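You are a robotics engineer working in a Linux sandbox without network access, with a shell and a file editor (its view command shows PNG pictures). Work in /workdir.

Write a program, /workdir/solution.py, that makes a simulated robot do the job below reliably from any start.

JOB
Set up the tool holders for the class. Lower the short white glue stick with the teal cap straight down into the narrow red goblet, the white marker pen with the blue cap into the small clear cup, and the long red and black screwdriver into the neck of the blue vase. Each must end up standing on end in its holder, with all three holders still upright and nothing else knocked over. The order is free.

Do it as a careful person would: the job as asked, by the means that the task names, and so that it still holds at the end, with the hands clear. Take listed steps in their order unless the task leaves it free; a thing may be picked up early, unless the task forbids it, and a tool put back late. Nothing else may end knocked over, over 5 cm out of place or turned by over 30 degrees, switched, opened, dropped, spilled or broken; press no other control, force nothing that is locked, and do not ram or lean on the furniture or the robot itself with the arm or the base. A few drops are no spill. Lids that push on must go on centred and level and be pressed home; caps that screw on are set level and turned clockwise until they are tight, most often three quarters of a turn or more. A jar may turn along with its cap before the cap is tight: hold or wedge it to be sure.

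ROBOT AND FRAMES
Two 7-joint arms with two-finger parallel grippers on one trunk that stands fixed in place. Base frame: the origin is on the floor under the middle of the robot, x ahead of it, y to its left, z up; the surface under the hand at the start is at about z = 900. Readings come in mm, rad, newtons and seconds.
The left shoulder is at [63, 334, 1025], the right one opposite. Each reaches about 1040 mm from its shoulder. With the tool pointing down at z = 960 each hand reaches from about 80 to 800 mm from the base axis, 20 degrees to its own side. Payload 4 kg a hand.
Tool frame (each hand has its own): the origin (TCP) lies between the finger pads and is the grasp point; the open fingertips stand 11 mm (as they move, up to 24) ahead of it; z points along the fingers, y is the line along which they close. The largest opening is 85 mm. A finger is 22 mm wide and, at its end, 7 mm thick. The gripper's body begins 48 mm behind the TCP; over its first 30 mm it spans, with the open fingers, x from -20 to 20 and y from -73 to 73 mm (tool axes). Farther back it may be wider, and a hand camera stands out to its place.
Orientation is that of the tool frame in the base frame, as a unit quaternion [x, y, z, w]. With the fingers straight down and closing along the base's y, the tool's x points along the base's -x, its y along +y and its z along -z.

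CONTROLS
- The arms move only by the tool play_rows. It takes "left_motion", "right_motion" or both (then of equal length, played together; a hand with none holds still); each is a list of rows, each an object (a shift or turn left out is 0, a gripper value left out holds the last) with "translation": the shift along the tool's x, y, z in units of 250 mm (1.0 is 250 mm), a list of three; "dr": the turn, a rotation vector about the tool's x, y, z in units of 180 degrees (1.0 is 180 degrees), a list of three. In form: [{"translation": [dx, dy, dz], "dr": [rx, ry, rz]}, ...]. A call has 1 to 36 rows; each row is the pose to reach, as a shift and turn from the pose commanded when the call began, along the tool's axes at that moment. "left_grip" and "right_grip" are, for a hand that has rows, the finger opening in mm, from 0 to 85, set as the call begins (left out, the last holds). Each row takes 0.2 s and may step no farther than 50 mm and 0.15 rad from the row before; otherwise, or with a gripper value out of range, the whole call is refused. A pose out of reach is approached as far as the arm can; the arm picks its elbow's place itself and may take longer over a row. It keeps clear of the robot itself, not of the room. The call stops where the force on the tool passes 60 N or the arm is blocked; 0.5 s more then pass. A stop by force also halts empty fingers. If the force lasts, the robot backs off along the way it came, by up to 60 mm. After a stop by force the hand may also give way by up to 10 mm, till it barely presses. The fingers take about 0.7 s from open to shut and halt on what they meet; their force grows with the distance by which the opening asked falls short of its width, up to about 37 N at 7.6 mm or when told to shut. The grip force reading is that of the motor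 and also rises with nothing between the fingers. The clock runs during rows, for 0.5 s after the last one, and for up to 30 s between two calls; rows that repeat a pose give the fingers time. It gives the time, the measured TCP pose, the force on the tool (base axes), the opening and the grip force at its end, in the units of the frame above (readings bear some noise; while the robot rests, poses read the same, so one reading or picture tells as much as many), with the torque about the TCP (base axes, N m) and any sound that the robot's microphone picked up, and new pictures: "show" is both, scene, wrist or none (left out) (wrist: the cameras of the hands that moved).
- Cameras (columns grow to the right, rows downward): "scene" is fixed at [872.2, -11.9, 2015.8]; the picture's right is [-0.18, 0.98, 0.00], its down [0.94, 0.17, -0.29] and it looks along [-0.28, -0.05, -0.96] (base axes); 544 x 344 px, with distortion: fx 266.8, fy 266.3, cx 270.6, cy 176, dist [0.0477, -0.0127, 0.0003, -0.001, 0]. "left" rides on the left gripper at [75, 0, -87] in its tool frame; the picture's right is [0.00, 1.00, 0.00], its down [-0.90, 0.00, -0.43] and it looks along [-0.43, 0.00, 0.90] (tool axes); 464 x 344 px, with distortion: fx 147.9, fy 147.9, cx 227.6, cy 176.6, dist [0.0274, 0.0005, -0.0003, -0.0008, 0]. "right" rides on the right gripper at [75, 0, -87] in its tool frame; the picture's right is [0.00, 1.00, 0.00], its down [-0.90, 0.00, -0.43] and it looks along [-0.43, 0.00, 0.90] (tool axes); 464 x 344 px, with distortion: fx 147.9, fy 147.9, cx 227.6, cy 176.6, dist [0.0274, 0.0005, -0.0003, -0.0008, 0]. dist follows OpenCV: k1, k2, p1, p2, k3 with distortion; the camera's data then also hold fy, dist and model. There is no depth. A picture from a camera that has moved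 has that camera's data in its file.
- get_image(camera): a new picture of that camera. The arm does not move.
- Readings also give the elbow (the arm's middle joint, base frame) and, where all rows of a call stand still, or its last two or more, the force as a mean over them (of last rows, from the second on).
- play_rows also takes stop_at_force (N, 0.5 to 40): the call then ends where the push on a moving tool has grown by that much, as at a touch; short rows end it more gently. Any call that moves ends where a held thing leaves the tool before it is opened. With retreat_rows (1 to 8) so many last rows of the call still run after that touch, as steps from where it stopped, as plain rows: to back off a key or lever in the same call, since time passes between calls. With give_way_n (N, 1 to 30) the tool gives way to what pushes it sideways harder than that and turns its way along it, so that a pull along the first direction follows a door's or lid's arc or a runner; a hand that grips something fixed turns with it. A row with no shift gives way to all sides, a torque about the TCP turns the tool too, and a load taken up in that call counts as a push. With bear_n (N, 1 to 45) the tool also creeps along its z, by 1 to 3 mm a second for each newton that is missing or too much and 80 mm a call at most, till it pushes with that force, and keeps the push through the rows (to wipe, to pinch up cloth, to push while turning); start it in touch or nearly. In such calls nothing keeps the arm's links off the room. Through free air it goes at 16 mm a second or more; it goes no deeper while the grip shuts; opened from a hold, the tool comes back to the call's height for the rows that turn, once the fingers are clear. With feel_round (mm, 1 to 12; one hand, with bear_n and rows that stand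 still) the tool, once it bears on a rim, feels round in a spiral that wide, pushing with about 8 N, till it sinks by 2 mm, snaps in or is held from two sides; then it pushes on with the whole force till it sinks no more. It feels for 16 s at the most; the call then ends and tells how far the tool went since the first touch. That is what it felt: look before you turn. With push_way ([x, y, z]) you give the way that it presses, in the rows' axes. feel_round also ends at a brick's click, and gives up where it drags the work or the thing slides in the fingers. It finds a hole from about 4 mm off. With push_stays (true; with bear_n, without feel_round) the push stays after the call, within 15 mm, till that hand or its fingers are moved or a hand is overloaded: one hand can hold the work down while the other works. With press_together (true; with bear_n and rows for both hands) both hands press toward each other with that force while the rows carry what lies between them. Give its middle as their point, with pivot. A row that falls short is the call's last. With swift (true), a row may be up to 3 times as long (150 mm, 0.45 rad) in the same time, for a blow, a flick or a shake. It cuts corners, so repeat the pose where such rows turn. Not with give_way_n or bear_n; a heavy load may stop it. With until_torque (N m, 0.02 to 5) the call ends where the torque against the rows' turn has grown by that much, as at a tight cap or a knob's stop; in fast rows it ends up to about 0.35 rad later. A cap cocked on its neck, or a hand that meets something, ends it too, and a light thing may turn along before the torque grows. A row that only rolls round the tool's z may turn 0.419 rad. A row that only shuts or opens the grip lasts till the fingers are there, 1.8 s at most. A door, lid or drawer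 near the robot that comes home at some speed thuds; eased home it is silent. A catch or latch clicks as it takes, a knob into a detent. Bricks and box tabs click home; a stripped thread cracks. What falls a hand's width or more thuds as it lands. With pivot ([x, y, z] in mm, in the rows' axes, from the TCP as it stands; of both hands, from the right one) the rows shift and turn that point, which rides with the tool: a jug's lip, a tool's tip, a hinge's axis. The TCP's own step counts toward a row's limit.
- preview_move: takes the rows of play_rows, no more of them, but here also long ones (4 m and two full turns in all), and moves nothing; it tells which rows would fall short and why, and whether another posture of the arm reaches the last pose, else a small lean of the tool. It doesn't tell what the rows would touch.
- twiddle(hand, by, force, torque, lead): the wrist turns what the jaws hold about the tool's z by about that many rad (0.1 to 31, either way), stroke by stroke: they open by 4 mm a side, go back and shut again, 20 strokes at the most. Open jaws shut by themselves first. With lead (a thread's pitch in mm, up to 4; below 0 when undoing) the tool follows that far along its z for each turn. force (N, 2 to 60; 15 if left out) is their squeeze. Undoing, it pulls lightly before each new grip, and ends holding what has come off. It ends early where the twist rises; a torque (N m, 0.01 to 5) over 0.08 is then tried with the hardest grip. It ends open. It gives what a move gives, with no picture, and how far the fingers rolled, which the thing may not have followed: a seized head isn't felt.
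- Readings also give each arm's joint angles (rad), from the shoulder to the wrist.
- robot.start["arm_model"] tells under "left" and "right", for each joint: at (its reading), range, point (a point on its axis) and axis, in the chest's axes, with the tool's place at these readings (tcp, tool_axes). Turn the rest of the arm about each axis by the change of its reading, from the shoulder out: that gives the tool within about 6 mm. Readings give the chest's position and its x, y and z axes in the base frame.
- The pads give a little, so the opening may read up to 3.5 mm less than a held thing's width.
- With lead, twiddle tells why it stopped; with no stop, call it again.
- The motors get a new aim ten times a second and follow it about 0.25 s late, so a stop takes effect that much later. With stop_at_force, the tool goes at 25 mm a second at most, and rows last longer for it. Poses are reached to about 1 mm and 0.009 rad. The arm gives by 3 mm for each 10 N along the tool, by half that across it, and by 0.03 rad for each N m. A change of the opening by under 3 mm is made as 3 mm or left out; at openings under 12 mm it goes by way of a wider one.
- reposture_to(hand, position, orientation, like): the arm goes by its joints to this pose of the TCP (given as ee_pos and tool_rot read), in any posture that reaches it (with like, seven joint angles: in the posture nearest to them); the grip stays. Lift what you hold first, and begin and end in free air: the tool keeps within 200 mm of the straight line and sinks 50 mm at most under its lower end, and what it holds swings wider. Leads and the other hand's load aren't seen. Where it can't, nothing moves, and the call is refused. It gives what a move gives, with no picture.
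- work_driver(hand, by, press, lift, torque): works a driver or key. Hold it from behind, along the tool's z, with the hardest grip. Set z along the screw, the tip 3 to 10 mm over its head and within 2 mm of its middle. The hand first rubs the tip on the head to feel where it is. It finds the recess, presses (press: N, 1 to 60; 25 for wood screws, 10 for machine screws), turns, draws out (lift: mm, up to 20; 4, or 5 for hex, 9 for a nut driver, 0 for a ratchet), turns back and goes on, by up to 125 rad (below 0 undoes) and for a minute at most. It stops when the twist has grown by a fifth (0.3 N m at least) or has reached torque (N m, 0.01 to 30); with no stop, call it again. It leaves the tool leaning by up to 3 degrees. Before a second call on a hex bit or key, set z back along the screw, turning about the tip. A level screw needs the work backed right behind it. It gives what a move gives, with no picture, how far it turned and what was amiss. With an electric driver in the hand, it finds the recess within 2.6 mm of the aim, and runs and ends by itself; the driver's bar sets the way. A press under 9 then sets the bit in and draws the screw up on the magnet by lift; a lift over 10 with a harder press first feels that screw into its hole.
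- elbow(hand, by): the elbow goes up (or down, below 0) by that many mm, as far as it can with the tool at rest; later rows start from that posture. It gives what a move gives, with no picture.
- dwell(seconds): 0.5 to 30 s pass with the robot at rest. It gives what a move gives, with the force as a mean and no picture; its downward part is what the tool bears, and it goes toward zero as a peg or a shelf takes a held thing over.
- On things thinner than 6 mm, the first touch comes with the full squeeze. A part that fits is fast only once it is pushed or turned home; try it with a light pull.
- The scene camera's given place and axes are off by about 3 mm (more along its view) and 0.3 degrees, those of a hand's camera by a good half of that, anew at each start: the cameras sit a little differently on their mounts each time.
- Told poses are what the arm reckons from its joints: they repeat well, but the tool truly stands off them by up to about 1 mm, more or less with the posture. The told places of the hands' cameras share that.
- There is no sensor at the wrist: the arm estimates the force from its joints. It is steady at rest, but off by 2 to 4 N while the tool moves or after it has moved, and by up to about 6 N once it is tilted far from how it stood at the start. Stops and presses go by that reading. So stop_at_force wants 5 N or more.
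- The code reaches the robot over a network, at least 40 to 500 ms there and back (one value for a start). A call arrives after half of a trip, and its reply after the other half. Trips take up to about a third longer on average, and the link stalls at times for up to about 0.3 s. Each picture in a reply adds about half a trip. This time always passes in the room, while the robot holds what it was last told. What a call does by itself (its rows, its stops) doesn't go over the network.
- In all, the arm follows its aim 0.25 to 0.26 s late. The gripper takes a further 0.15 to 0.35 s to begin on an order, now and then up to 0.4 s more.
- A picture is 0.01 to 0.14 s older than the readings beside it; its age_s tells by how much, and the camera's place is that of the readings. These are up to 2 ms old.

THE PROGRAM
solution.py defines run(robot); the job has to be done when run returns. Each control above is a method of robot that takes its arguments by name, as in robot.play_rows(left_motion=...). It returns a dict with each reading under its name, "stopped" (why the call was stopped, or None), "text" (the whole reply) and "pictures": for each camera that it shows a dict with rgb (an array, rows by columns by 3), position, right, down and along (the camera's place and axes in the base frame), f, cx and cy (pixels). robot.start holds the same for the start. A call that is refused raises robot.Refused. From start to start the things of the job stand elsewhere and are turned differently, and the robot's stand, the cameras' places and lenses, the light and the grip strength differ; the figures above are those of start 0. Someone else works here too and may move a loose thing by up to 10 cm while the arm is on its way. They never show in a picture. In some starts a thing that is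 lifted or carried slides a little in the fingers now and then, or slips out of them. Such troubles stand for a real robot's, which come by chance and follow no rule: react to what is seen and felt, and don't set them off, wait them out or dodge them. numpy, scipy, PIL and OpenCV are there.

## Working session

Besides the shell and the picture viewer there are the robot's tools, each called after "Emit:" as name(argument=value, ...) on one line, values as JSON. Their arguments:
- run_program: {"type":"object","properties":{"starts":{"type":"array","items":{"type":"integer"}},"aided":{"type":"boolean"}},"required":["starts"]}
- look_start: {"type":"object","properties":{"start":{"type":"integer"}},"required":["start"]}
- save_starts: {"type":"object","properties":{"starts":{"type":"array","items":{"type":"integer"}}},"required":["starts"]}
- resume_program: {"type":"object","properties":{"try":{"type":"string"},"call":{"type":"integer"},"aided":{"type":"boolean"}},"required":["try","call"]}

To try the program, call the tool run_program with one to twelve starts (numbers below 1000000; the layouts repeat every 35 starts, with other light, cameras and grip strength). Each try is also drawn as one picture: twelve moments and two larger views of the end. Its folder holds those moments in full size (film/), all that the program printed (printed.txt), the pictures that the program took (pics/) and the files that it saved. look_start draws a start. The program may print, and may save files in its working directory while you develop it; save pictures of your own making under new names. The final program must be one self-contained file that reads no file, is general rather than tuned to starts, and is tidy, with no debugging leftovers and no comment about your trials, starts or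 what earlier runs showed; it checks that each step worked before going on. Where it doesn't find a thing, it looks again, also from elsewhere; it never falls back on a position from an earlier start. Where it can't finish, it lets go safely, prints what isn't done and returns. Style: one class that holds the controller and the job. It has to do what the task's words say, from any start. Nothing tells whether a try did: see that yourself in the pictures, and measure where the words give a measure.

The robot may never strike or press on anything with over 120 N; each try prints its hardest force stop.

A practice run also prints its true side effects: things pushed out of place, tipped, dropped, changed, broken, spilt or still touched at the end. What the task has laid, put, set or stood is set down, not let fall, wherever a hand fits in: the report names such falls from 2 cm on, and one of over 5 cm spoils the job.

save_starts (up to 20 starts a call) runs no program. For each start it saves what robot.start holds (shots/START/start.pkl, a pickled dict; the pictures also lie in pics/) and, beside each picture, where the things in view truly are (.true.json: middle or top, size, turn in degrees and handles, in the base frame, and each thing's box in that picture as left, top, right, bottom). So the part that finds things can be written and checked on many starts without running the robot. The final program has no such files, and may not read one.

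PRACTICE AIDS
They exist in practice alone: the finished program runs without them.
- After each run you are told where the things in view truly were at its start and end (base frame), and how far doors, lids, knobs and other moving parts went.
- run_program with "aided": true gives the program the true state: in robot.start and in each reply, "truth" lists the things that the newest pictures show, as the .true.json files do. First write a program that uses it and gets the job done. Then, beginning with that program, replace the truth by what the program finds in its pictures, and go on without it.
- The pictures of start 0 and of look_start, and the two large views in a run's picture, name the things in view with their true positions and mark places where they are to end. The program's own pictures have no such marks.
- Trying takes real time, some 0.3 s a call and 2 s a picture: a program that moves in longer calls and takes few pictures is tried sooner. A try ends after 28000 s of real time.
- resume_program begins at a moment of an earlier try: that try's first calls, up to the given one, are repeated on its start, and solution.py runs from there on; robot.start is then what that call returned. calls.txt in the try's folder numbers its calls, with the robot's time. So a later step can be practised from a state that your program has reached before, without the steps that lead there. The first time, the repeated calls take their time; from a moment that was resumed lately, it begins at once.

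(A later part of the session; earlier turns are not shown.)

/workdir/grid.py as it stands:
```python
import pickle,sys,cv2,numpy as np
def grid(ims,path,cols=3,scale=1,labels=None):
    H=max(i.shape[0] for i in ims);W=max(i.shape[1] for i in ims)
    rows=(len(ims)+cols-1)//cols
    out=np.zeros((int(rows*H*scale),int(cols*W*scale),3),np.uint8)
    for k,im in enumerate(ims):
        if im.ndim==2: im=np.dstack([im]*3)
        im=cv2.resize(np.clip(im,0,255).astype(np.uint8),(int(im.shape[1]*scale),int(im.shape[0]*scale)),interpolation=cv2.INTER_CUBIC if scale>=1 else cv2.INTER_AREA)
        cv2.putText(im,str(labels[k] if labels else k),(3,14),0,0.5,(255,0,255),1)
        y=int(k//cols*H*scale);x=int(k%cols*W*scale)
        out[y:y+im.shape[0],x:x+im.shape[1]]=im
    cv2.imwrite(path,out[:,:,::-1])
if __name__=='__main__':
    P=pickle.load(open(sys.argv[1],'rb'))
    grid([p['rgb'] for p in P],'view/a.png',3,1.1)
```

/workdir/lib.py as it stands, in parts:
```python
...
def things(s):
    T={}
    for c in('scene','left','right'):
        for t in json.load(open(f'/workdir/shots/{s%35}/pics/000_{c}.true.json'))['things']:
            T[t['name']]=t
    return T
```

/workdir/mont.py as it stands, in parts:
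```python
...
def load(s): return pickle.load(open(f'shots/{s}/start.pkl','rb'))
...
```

View /workdir/view/a.png

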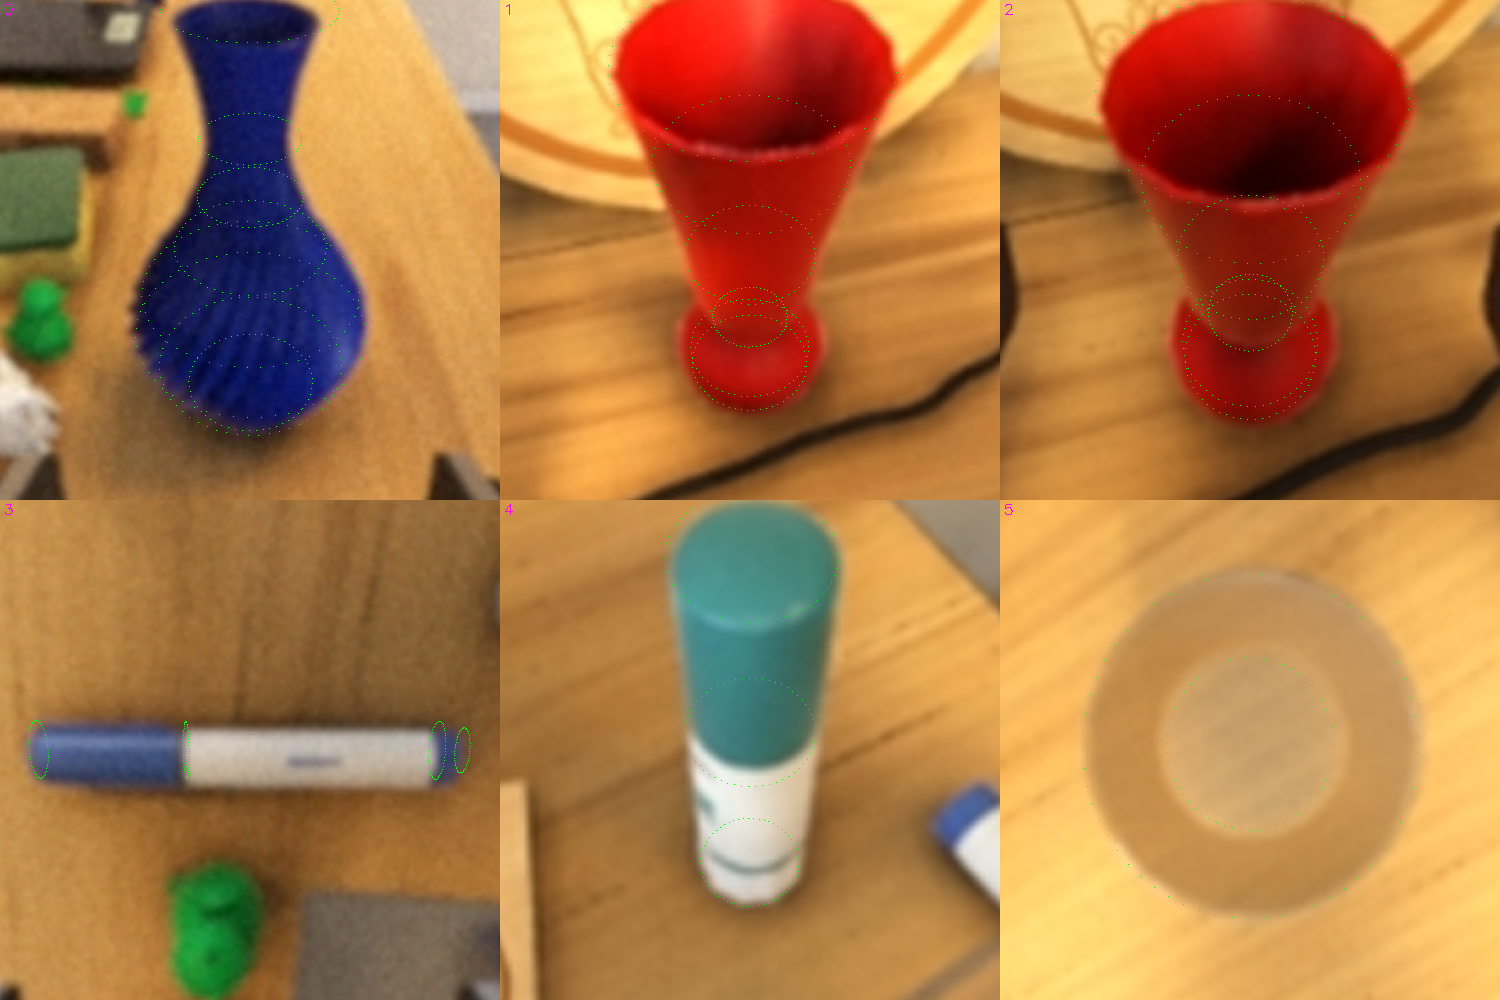

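```bash
cd /workdir && mkdir -p src && cat > src/a_head.py <<'E'
"""Stands a glue stick, a marker pen and a screwdriver on end in their holders.

Lengths are in mm and angles in rad, in the base frame unless said otherwise. Every thing of the
job is a solid of revolution; its pose is the pair (foot, axis), and s runs from foot to top.
"""
from types import SimpleNamespace as Record

import cv2
import numpy as np
from scipy import ndimage
from scipy.spatial.transform import Rotation

TABLE = 900.0
UP = np.array([0.0, 0.0, 1.0])
HANDS = {"left": 1, "right": -1}

# outline: (s, radius) from foot to top; bands: (s where the band ends, its colour).
SHAPES = {
    "glue stick": Record(outline=[(0, 12.2), (97, 12.2)],
                         bands=[(59, "white"), (97, "teal")]),
    "marker": Record(outline=[(0, 7), (8, 9), (135, 9)],
                     bands=[(8, "blue"), (88, "white"), (135, "blue")]),
    "screwdriver": Record(outline=[(0, 3), (100, 3), (101, 12), (125, 12), (170, 15.5), (195, 15), (204, 9)],
                          bands=[(100, "steel"), (122, "coral"), (190, "black"), (204, "coral")]),
    "goblet": Record(outline=[(0, 24), (8, 26), (16, 24), (28, 14), (60, 20), (95, 26), (122, 32.5)],
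                     bands=[(122, "red")]),
    "cup": Record(outline=[(0, 27), (85, 35.5)],
                  bands=[(85, "clear")]),
    "vase": Record(outline=[(0, 30), (15, 42), (38, 49), (60, 45), (80, 31), (100, 18), (120, 14), (154, 19.5)],
                   bands=[(154, "navy")]),
}
E
cat > src/b_geo.py <<'E'


# ---------------------------------------------------------------- geometry

def unit(v):
    v = np.asarray(v, float)
    return v / np.maximum(np.linalg.norm(v, axis=-1, keepdims=True), 1e-9)


def level(heading):
    """The level unit vector with this heading."""
    return np.stack([np.cos(heading), np.sin(heading), np.zeros_like(heading, float)], -1)


def heading_of(v):
    return np.arctan2(v[..., 1], v[..., 0])


def tool_frame(heading, pitch, side=1):
    """Tool axes for fingers that point `pitch` below level; side 1 has the camera on top."""
    heading, pitch, side = np.broadcast_arrays(heading, pitch, side)
    cos, sin = np.cos(pitch)[..., None], np.sin(pitch)[..., None]
    z = level(heading) * cos - UP * sin
    x = (level(heading) * sin + UP * cos) * side[..., None]
    return np.stack([x, np.cross(z, x), z], -1)


def combinations(*values):
    return [grid.ravel() for grid in np.meshgrid(*values, indexing="ij")]


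def length_of(name):
    return SHAPES[name].outline[-1][0]


def radius_at(name, s):
    return np.interp(s, *zip(*SHAPES[name].outline))


def point_at(pose, s):
    return pose[0] + np.multiply.outer(s, pose[1])


def middle_of(name, pose):
    return point_at(pose, length_of(name) / 2)


def distance_to(name, pose, points):
    """About how far the points lie outside the thing."""
    offset = points - pose[0]
    s = offset @ pose[1]
    inside = np.clip(s, 0, length_of(name))
    out = np.sqrt(np.maximum((offset ** 2).sum(-1) - s ** 2, 0)) - radius_at(name, inside)
    return np.hypot(np.maximum(out, 0), s - inside)


# ---------------------------------------------------------------- the arm's model

def make_arm(model, chest):
    axes = unit(model["axis"])
    arm = Record(at=np.array(model["at"]), limits=np.array(model["range"]).T, axes=axes,
                 points=np.array(model["point"]) + chest, tcp=np.array(model["tcp"]) + chest,
                 frame=Rotation.from_matrix(np.array(model["tool_axes"]).T).as_matrix(),
                 cross=np.array([np.cross(np.eye(3), axis) for axis in axes]))
    tcp, frame, joints, axes = (value[0] for value in forward(arm, np.zeros(7)))
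    arm.signs = np.sign(axes.sum(1))
    arm.zero_frame = frame
    arm.shoulder = np.array([*joints[0, :2], joints[1, 2]])
    arm.links = np.diff([joints[1, 2], joints[3, 2], joints[5, 2], tcp[2]])
    return arm


def forward(arm, q):
    """TCP, tool axes, joint places and joint axes for rows of joint angles."""
    turn = (np.atleast_2d(q) - arm.at)[:, :, None, None]
    frame, shift = np.tile(np.eye(3), (len(turn), 1, 1)), 0
    joints, axes = [], []
    for j, cross in enumerate(arm.cross):
        joints.append(frame @ arm.points[j] + shift)
        axes.append(frame @ arm.axes[j])
        frame = frame @ (np.eye(3) + np.sin(turn[:, j]) * cross + (1 - np.cos(turn[:, j])) * (cross @ cross))
        shift = joints[-1] - frame @ arm.points[j]
    return frame @ arm.tcp + shift, frame @ arm.frame, np.stack(joints, 1), np.stack(axes, 1)


def settle(arm, q, tcp, frame, rounds=4):
    """Moves the joint angles the least way that reaches the poses; also tells which are reached."""
    for left in range(rounds, -1, -1):
        at, axes_now, joints, axes = forward(arm, q)
        turn = Rotation.from_matrix(frame @ axes_now.transpose(0, 2, 1)).as_rotvec()
        error = np.hstack([(tcp - at) / 300, turn])
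        if left:
            slope = np.concatenate([np.cross(axes, at[:, None] - joints) / 300, axes], 2)
            normal = slope.transpose(0, 2, 1) @ slope + 0.002 * np.eye(6)
            q = np.clip(q + (slope @ np.linalg.solve(normal, error[..., None]))[..., 0],
                        arm.limits[0] + 0.1, arm.limits[1] - 0.1)
    return q, np.linalg.norm(error, axis=1) < 0.003


def postures(arm, tcp, frame):
    """Elbow-up joint angles that reach the poses, and the index of the pose that each reaches."""
    upper, fore, hand = arm.links
    index, swivel, flip = combinations(np.arange(len(tcp)), np.radians([0, -20, 20, -45, 45]), [1, -1])
    reach = tcp[index] - hand * frame[index, :, 2] - arm.shoulder
    span = np.linalg.norm(reach, axis=1, keepdims=True)
    along = reach / span
    normal = unit(np.cross(UP, along))
    normal = normal * np.cos(swivel)[:, None] + np.cross(along, normal) * np.sin(swivel)[:, None]
    cos = np.clip((upper ** 2 + span ** 2 - fore ** 2) / (2 * upper * span), -1, 1)
    first = along * cos + np.cross(along, normal) * np.sqrt(1 - cos ** 2)
    second = unit(reach - upper * first)

    def ball(m, sign):
        return [np.arctan2(sign * m[:, 1, 2], sign * m[:, 0, 2]), sign * np.arccos(np.clip(m[:, 2, 2], -1, 1)),
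                np.arctan2(sign * m[:, 2, 1], -sign * m[:, 2, 0])]

    shoulder, elbow = (np.stack([np.cross(normal, z), normal, z], -1) for z in (first, second))
    wrist = elbow.transpose(0, 2, 1) @ frame[index] @ arm.zero_frame.T
    bend = np.arccos(np.clip((first * second).sum(1), -1, 1))
    q = np.stack([*ball(shoulder, np.where(shoulder[:, 2, 0] > 0, -1, 1)), bend, *ball(wrist, flip)], 1) * arm.signs
    fits = (bend > 0.3) & ((q > arm.limits[0] + 0.12) & (q < arm.limits[1] - 0.12)).all(1)
    q, index = q[fits], index[fits]
    if len(q):
        q, fits = settle(arm, q, tcp[index], frame[index], 3)
        q, index = q[fits], index[fits]
    return q, index


def fingertip(opening):
    """How far the fingertips stand ahead of the TCP."""
    return 24 - 13 * (opening / 85) ** 2.2


def hand_balls(opening):
    """Balls (x, y, z, radius in the tool frame) that cover the wrist, the camera and the gripper."""
    balls = [(0, 0, -310, 60), (0, 0, -260, 52), (0, 0, -215, 50), (0, 0, -175, 50), (0, 0, -140, 46),
             (0, 0, -110, 44), (72, 0, -100, 26), (50, 0, -125, 30), (0, 0, -68, 26)]
    half, tip = opening / 2, fingertip(opening)
    for side in (1, -1):
        balls += [(0, side * (41 + opening / 9), -64, 26), (0, side * 35, -90, 28), (0, side * (half + 13), -34, 17)]
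        balls += [(x, side * (half + 3.5), z, 6) for x in (-6, 6) for z in (tip - 5, tip - 16, tip - 28)]
    return np.array(balls, float)


def arm_balls(arm, q, tool_balls):
    """Middles and radii of the balls that cover the whole arm, for rows of joint angles."""
    tcp, frame, joints, _ = forward(arm, q)
    part = np.linspace(0, 1, 6)[:, None]
    middles = [joints[:, None, 1] * (1 - part[1:]) + joints[:, None, 3] * part[1:],
               joints[:, None, 3] * (1 - part[1:-1]) + joints[:, None, 5] * part[1:-1],
               tcp[:, None] + tool_balls[:, :3] @ frame.transpose(0, 2, 1)]
    return np.concatenate(middles, 1), np.r_[[58] * 4, 68, [54] * 4, tool_balls[:, 3]]
E
cat > src/collect.py <<'E'

import pickle,time
def run(robot):
    st=robot.start; T={t['name']:t for t in st['truth']}
    arms={h:make_arm(st['arm_model'][h],np.array(st['chest position'])) for h in HANDS}
    S=Record(r=st); pics=[dict(p,cam=c,state={k:v for k,v in st.items() if k not in('pictures','arm_model')}) for c,p in st['pictures'].items()]
    def go(h,p,R):
        q0=np.array(S.r[h+'_joint angles'])
        q,_=postures(arms[h],p[None],R[None])
        if not len(q): print('no ik',h,p); return False
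        el=forward(arms[h],q)[2][:,3,2]
        q=q[(np.abs(q-q0).max(1)+0.3*np.abs(q-q0).sum(1)-el/100).argmin()]
        t=time.time()
        try: S.r=robot.reposture_to(hand=h,position=p.tolist(),orientation=Rotation.from_matrix(R).as_quat().tolist(),like=q.tolist())
        except robot.Refused as x: print('refused',h,p.round(),x); return False
        if S.r['stopped']: print('STOP',S.r['stopped'])
        return True
    def shot(c):
        pics.append(dict(robot.get_image(camera=c)['pictures'][c],cam=c,state={k:v for k,v in S.r.items() if k not in('pictures','arm_model')}))
    az=[heading_of(np.array(T[n]['centre'])) for n in('faceted goblet','fluted vase','marker pen','glue stick','cross screwdriver')]
    lo,hi=min(az)-0.15,max(az)+0.3
    A=np.linspace(lo,hi,7)
    park=lambda h:go(h,np.array([260,450.*HANDS[h],1230]),tool_frame(0.5*HANDS[h],np.pi/2))
    park('right')
    for h in HANDS:
        a=[x for x in A if x*HANDS[h]>0][::HANDS[h]]
        if h=='right': a=a[::-1]
        for x in a:
            if go(h,level(x)*500+UP*1200,tool_frame(x,np.radians(32))): shot(h)
        for x in a[::-1][::2]:
            if go(h,level(x)*380+UP*1170,tool_frame(x,np.radians(62))): shot(h)
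        park(h)
    shot('scene')
    pickle.dump(dict(pics=pics,truth=T,arms=arms),open('pics.pkl','wb'))
E
cat src/a_head.py src/b_geo.py src/collect.py > solution.py; python3 - <<'E'
import pickle,time
from solution import *
st=pickle.load(open('shots/0/start.pkl','rb'))
for h in HANDS:
    a=make_arm(st['arm_model'][h],np.array(st['chest position'])); print(a.signs,a.links,a.shoulder,a.zero_frame.round(2).tolist())
    q,i=postures(a,np.array([st[h+'_ee_pos']]),Rotation.from_quat([st[h+'_tool_rot']]).as_matrix()); print(q.round(2))
    H,P,S=combinations(np.arange(24)*np.pi/12,np.radians(np.arange(10,91,10)),[1,-1])
    t=time.time();q,i=postures(a,np.tile([700,0,990.],(len(H),1)),tool_frame(H,P,S));print(len(H),len(q),len(set(i)),time.time()-t)
E
```

```text
[-1.  1.  1.  1.  1.  1.  1.] [420.75638813 314.36105346 309.50004315] [  59.9  330.1 1024.9] [[-1.0, -0.0, -0.0], [0.0, -1.0, 0.0], [-0.0, 0.0, 1.0]]
[]
432 1352 150 0.018667221069335938
[ 1.  1. -1.  1. -1.  1. -1.] [420.7513731  314.37032539 309.50042682] [  59.9 -329.9 1024.9] [[-1.0, 0.0, 0.0], [-0.0, -1.0, -0.0], [0.0, -0.0, 1.0]]
[]
432 1352 150 0.01857781410217285
```

Emit:
run_program(starts=[0,9,12,18], aided=true)

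```text
start 0: the program ran to its end; ended at 54 s after 26 calls; force stops 0; side effects: none; picture: runs/005_start0/film.png
truly, at the start (base frame, mm): marker pen middle [627.0, -38.0, 909.0], turned -174.0 degrees; rinsing cup middle [568.0, 67.0, 943.0], turned -47.0 degrees; glue stick middle [711.0, 17.0, 948.0], turned 161.0 degrees; faceted goblet middle [963.0, 110.0, 961.0], turned 125.0 degrees; cross screwdriver middle [389.0, -120.0, 915.0], turned 122.0 degrees; fluted vase middle [520.0, -298.0, 977.0], turned -177.0 degrees; gnome figurine middle [622.0, -155.0, 937.0], turned -105.0 degrees; large printer power switch middle [520.0, 317.0, 926.0], slid to 0.0 (shut 0.0, open 9.0); owl figurine middle [618.0, -101.0, 930.0], turned -80.0 degrees; small toad figurine middle [597.0, 206.0, 909.0], turned 26.0 degrees; cracked printed ball middle [588.0, 245.0, 917.0], turned 109.0 degrees; penguin figurine middle [619.0, -211.0, 927.0], turned -70.0 degrees; fox figurine middle [617.0, -271.0, 925.0], turned -100.0 degrees; cracked beehive figurine middle [660.0, 150.0, 922.0], turned 52.0 degrees
truly, at the end (base frame, mm): marker pen middle [627.0, -38.0, 909.0], turned -174.0 degrees; rinsing cup middle [568.0, 67.0, 943.0], turned -47.0 degrees; glue stick middle [711.0, 17.0, 948.0], turned 161.0 degrees; faceted goblet middle [963.0, 110.0, 961.0], turned 125.0 degrees; cross screwdriver middle [389.0, -120.0, 915.0], turned 122.0 degrees; fluted vase middle [520.0, -298.0, 977.0], turned -177.0 degrees; model dial middle [490.0, 526.0, 936.0], turned to 0.0 degrees (shut -45.0, open 45.0); large printer heat button middle [482.0, 381.0, 924.0], slid to -0.0 (shut 0.0, open 2.0); large printer power switch middle [520.0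, 317.0, 926.0], slid to 0.0 (shut 0.0, open 9.0); gold build plate middle [624.0, 443.0, 982.0], turned -90.0 degrees; print bed middle [625.0, 443.0, 975.0], slid to 0.0 (shut 0.0, open 210.0)
truly, parts that move: large printer power switch slides from 0 (shut) to 9 (open) mm: 0 at the start, 0 to 0 on the way, 0 at the end; large printer heat button slides from 0 (shut) to 2 (open) mm: -0 at the start, -0 to -0 on the way, -0 at the end; print bed slides from 0 (shut) to 210 (open) mm: 0 at the start, 0 to 0 on the way, 0 at the end; print button slides from 0 (shut) to 2 (open) mm: -0 at the start, -0 to -0 on the way, -0 at the end; model dial turns from -45 (shut) to 45 (open) degrees: 0 at the start, 0 to 0 on the way, 0 at the end

start 9: the program ran to its end; ended at 42 s after 22 calls; force stops 0; side effects: none; picture: runs/005_start9/film.png
truly, at the start (base frame, mm): marker pen middle [453.0, 180.0, 909.0], turned 49.0 degrees; rinsing cup middle [190.0, 433.0, 943.0], turned -42.0 degrees; glue stick middle [505.0, 552.0, 948.0], turned -30.0 degrees; faceted goblet middle [467.0, 892.0, 961.0], turned -48.0 degrees; cross screwdriver middle [373.0, 305.0, 915.0], turned 149.0 degrees; fluted vase middle [564.0, -8.0, 977.0], turned -51.0 degrees; small toad figurine middle [241.0, 533.0, 909.0], turned 71.0 degrees; cracked beehive figurine middle [325.0, 538.0, 922.0], turned 97.0 degrees; cracked printed ball middle [207.0, 554.0, 917.0], turned 154.0 degrees; toad figurine middle [281.0, 588.0, 920.0], turned -60.0 degrees; large printer power switch middle [108.0, 557.0, 926.0], slid to 0.0 (shut 0.0, open 9.0); owl figurine middle [473.0, 330.0, 930.0], turned -35.0 degrees; plywood tile middle [405.0, 540.0, 902.0],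 turned -45.0 degrees; yellow filament strand middle [188.0, 791.0, 1249.0]; print button middle [56.0, 555.0, 924.0], slid to -0.0 (shut 0.0, open 2.0); plastic squeegee middle [360.0, 658.0, 946.0], turned -45.0 degrees
truly, at the end (base frame, mm): marker pen middle [453.0, 180.0, 909.0], turned 49.0 degrees; rinsing cup middle [190.0, 433.0, 943.0], turned -42.0 degrees; glue stick middle [505.0, 552.0, 948.0], turned -30.0 degrees; faceted goblet middle [467.0, 892.0, 961.0], turned -48.0 degrees; cross screwdriver middle [373.0, 305.0, 915.0], turned 149.0 degrees; fluted vase middle [564.0, -8.0, 977.0], turned -51.0 degrees; cracked beehive figurine middle [325.0, 538.0, 922.0], turned 97.0 degrees; small toad figurine middle [241.0, 533.0, 909.0], turned 71.0 degrees; cracked printed ball middle [207.0, 554.0, 917.0], turned 154.0 degrees; toad figurine middle [281.0, 588.0, 920.0], turned -60.0 degrees; yellow filament strand middle [188.0, 791.0, 1249.0]; large printer power switch middle [108.0, 557.0, 926.0], slid to 0.0 (shut 0.0, open 9.0); plastic squeegee middle [360.0, 658.0, 946.0], turned -45.0 degrees; plywood tile middle [405.0, 540.0, 902.0], turned -45.0 degrees; owl figurine middle [473.0, 330.0, 930.0], turned -35.0 degrees; printed block middle [398.0, 659.0, 925.0], turned -45.0 degrees
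truly, parts that move: large printer power switch slides from 0 (shut) to 9 (open) mm: 0 at the start, 0 to 0 on the way, 0 at the end; print button slides from 0 (shut) to 2 (open) mm: -0 at the start, -0 to -0 on the way, -0 at the end; print bed slides from 0 (shut) to 210 (open) mm: 0 at the start, 0 to 0 on the way, 0 at the end; large printer heat button slides from 0 (shut) to 2 (open) mm: -0 at the start, -0 to -0 on the way, -0 at the end
no ik left [  90.64784671  491.71431532 1200.        ]
no ik left [  68.8923635   373.70287964 1170.        ]

start 12: the program ran to its end; ended at 61 s after 22 calls; force stops 0; side effects: none; picture: runs/005_start12/film.png
truly, at the start (base frame, mm): marker pen middle [613.0, -500.0, 909.0], turned -44.0 degrees; rinsing cup middle [372.0, -308.0, 943.0], turned 156.0 degrees; glue stick middle [682.0, -479.0, 948.0], turned -73.0 degrees; faceted goblet middle [856.0, -527.0, 961.0], turned 94.0 degrees; cross screwdriver middle [265.0, -442.0, 915.0], turned -118.0 degrees; fluted vase middle [57.0, -677.0, 977.0], turned 175.0 degrees; gnome figurine middle [365.0, -514.0, 937.0], turned -150.0 degrees; owl figurine middle [401.0, -473.0, 930.0], turned -125.0 degrees; penguin figurine middle [324.0, -551.0, 927.0], turned -115.0 degrees; fox figurine middle [281.0, -592.0, 925.0], turned -145.0 degrees; chick figurine middle [249.0, -631.0, 920.0], turned -105.0 degrees
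truly, at the end (base frame, mm): marker pen middle [613.0, -500.0, 909.0], turned -44.0 degrees; rinsing cup middle [372.0, -308.0, 943.0], turned 156.0 degrees; glue stick middle [682.0, -479.0, 948.0], turned -73.0 degrees; faceted goblet middle [856.0, -527.0, 961.0], turned 94.0 degrees; cross screwdriver middle [265.0, -442.0, 915.0], turned -118.0 degrees; fluted vase middle [57.0, -677.0, 977.0], turned 175.0 degrees; gnome figurine middle [365.0, -514.0, 937.0], turned -150.0 degrees; penguin figurine middle [324.0, -551.0, 927.0], turned -115.0 degrees; owl figurine middle [401.0, -473.0, 930.0], turned -125.0 degrees; fox figurine middle [281.0, -592.0, 925.0], turned -145.0 degrees; chick figurine middle [249.0, -631.0, 920.0], turned -105.0 degrees; sponge middle [205.0, -714.0, 916.0]; grey build plate middle [439.0, -665.0, 901.0], turned -133.0 degrees
truly, parts that move: large printer power switch slides from 0 (shut) to 9 (open) mm: 0 at the start, 0 to 0 on the way, 0 at the end; print button slides from 0 (shut) to 2 (open) mm: -0 at the start, -0 to -0 on the way, -0 at the end; large printer heat button slides from 0 (shut) to 2 (open) mm: -0 at the start, -0 to -0 on the way, -0 at the end; print bed slides from 0 (shut) to 210 (open) mm: 0 at the start, 0 to 0 on the way, 0 at the end; model dial turns from -45 (shut) to 45 (open) degrees: 0 at the start, 0 to 0 on the way, 0 at the end
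no ik right [  82.03822434 -493.22381304 1200.        ]
no ik right [ -25.06298163 -379.17258201 1170.        ]

start 18: the program ran to its end; ended at 58 s after 26 calls; force stops 0; side effects: none; picture: runs/005_start18/film.png
truly, at the start (base frame, mm): marker pen middle [493.0, 31.0, 909.0], turned 98.0 degrees; rinsing cup middle [653.0, -17.0, 943.0], turned 157.0 degrees; glue stick middle [845.0, 45.0, 948.0], turned -102.0 degrees; faceted goblet middle [693.0, 22.0, 928.0], turned 68.0 degrees; cross screwdriver middle [423.0, -137.0, 915.0], turned -14.0 degrees; fluted vase middle [490.0, -283.0, 977.0], turned -143.0 degrees; large printer power switch middle [520.0, 317.0, 926.0], slid to 0.0 (shut 0.0, open 9.0); cracked printed ball middle [588.0, 245.0, 917.0], turned 109.0 degrees; small toad figurine middle [597.0, 206.0, 909.0], turned 26.0 degrees; gnome figurine middle [622.0, -155.0, 937.0], turned -105.0 degrees; owl figurine middle [618.0, -101.0, 930.0], turned -80.0 degrees; cracked beehive figurine middle [660.0, 150.0, 922.0], turned 52.0 degrees; penguin figurine middle [619.0, -211.0, 927.0], turned -70.0 degrees
truly, at the end (base frame, mm): marker pen middle [493.0, 31.0, 909.0], turned 98.0 degrees; rinsing cup middle [653.0, -17.0, 943.0], turned 157.0 degrees; glue stick middle [845.0, 45.0, 948.0], turned -102.0 degrees; faceted goblet middle [693.0, 22.0, 928.0], turned 68.0 degrees; cross screwdriver middle [423.0, -137.0, 915.0], turned -14.0 degrees; fluted vase middle [490.0, -283.0, 977.0], turned -143.0 degrees; model dial middle [490.0, 526.0, 936.0], turned to 0.0 degrees (shut -45.0, open 45.0); large printer heat button middle [482.0, 381.0, 924.0], slid to -0.0 (shut 0.0, open 2.0); large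 printer power switch middle [520.0, 317.0, 926.0], slid to 0.0 (shut 0.0, open 9.0); gold build plate middle [624.0, 443.0, 982.0], turned -90.0 degrees; print bed middle [625.0, 443.0, 975.0], slid to 0.0 (shut 0.0, open 210.0)
truly, parts that move: large printer power switch slides from 0 (shut) to 9 (open) mm: 0 at the start, 0 to 0 on the way, 0 at the end; large printer heat button slides from 0 (shut) to 2 (open) mm: -0 at the start, -0 to -0 on the way, -0 at the end; print bed slides from 0 (shut) to 210 (open) mm: 0 at the start, 0 to 0 on the way, 0 at the end; print button slides from 0 (shut) to 2 (open) mm: -0 at the start, -0 to -0 on the way, -0 at the end; model dial turns from -45 (shut) to 45 (open) degrees: 0 at the start, 0 to 0 on the way, 0 at the end
```

```bash
cd /workdir && python3 - <<'E'
import pickle
from grid import grid
D=pickle.load(open('runs/005_start9/pics.pkl','rb'))
grid([p['rgb'] for p in D['pics'][3:11]]+[pickle.load(open('runs/005_start18/pics.pkl','rb'))['pics'][3]['rgb']],'view/a.png',3,1.1)
E
```

```text
(no output)
```

View /workdir/view/a.png

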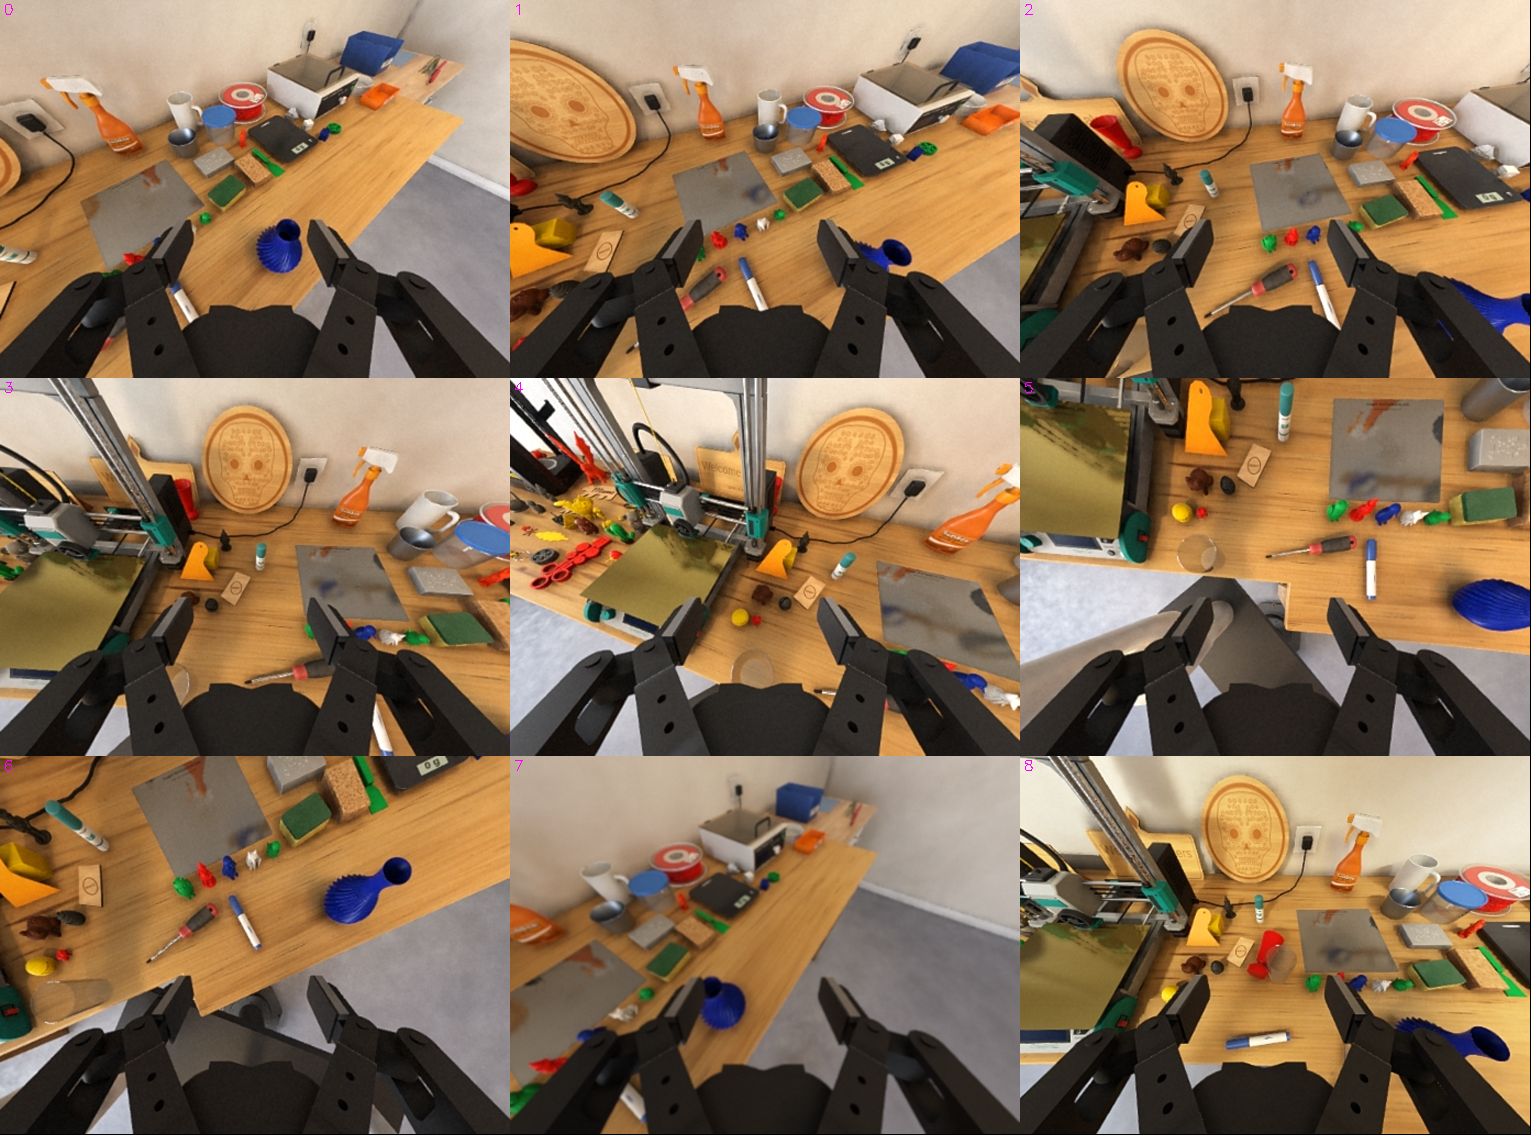

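```bash
cd /workdir && sed -i 's/arm.limits\[0\] + 0.1, arm.limits\[1\] - 0.1)/arm.limits[0] + 0.06, arm.limits[1] - 0.06)/; s/arm.limits\[0\] + 0.12) \& (q < arm.limits\[1\] - 0.12)/arm.limits[0] + 0.08) \& (q < arm.limits[1] - 0.08)/' src/b_geo.py && python3 - <<'E'
s=open('/workdir/src/collect.py').read()
s=s.replace("if go(h,level(x)*500+UP*1200,tool_frame(x,np.radians(32))): shot(h)","if go(h,level(x)*500+UP*1200,tool_frame(x*0.7+0.3*(lo+hi)/2,np.radians(28))): shot(h)")
s=s.replace("tool_frame(x,np.radians(62))","tool_frame(x*0.7+0.3*(lo+hi)/2,np.radians(52))").replace("print('no ik',h,p);","")
open('/workdir/src/collect.py','w').write(s)
E
cat src/a_head.py src/b_geo.py src/collect.py > solution.py
```

```text
(no output)
```

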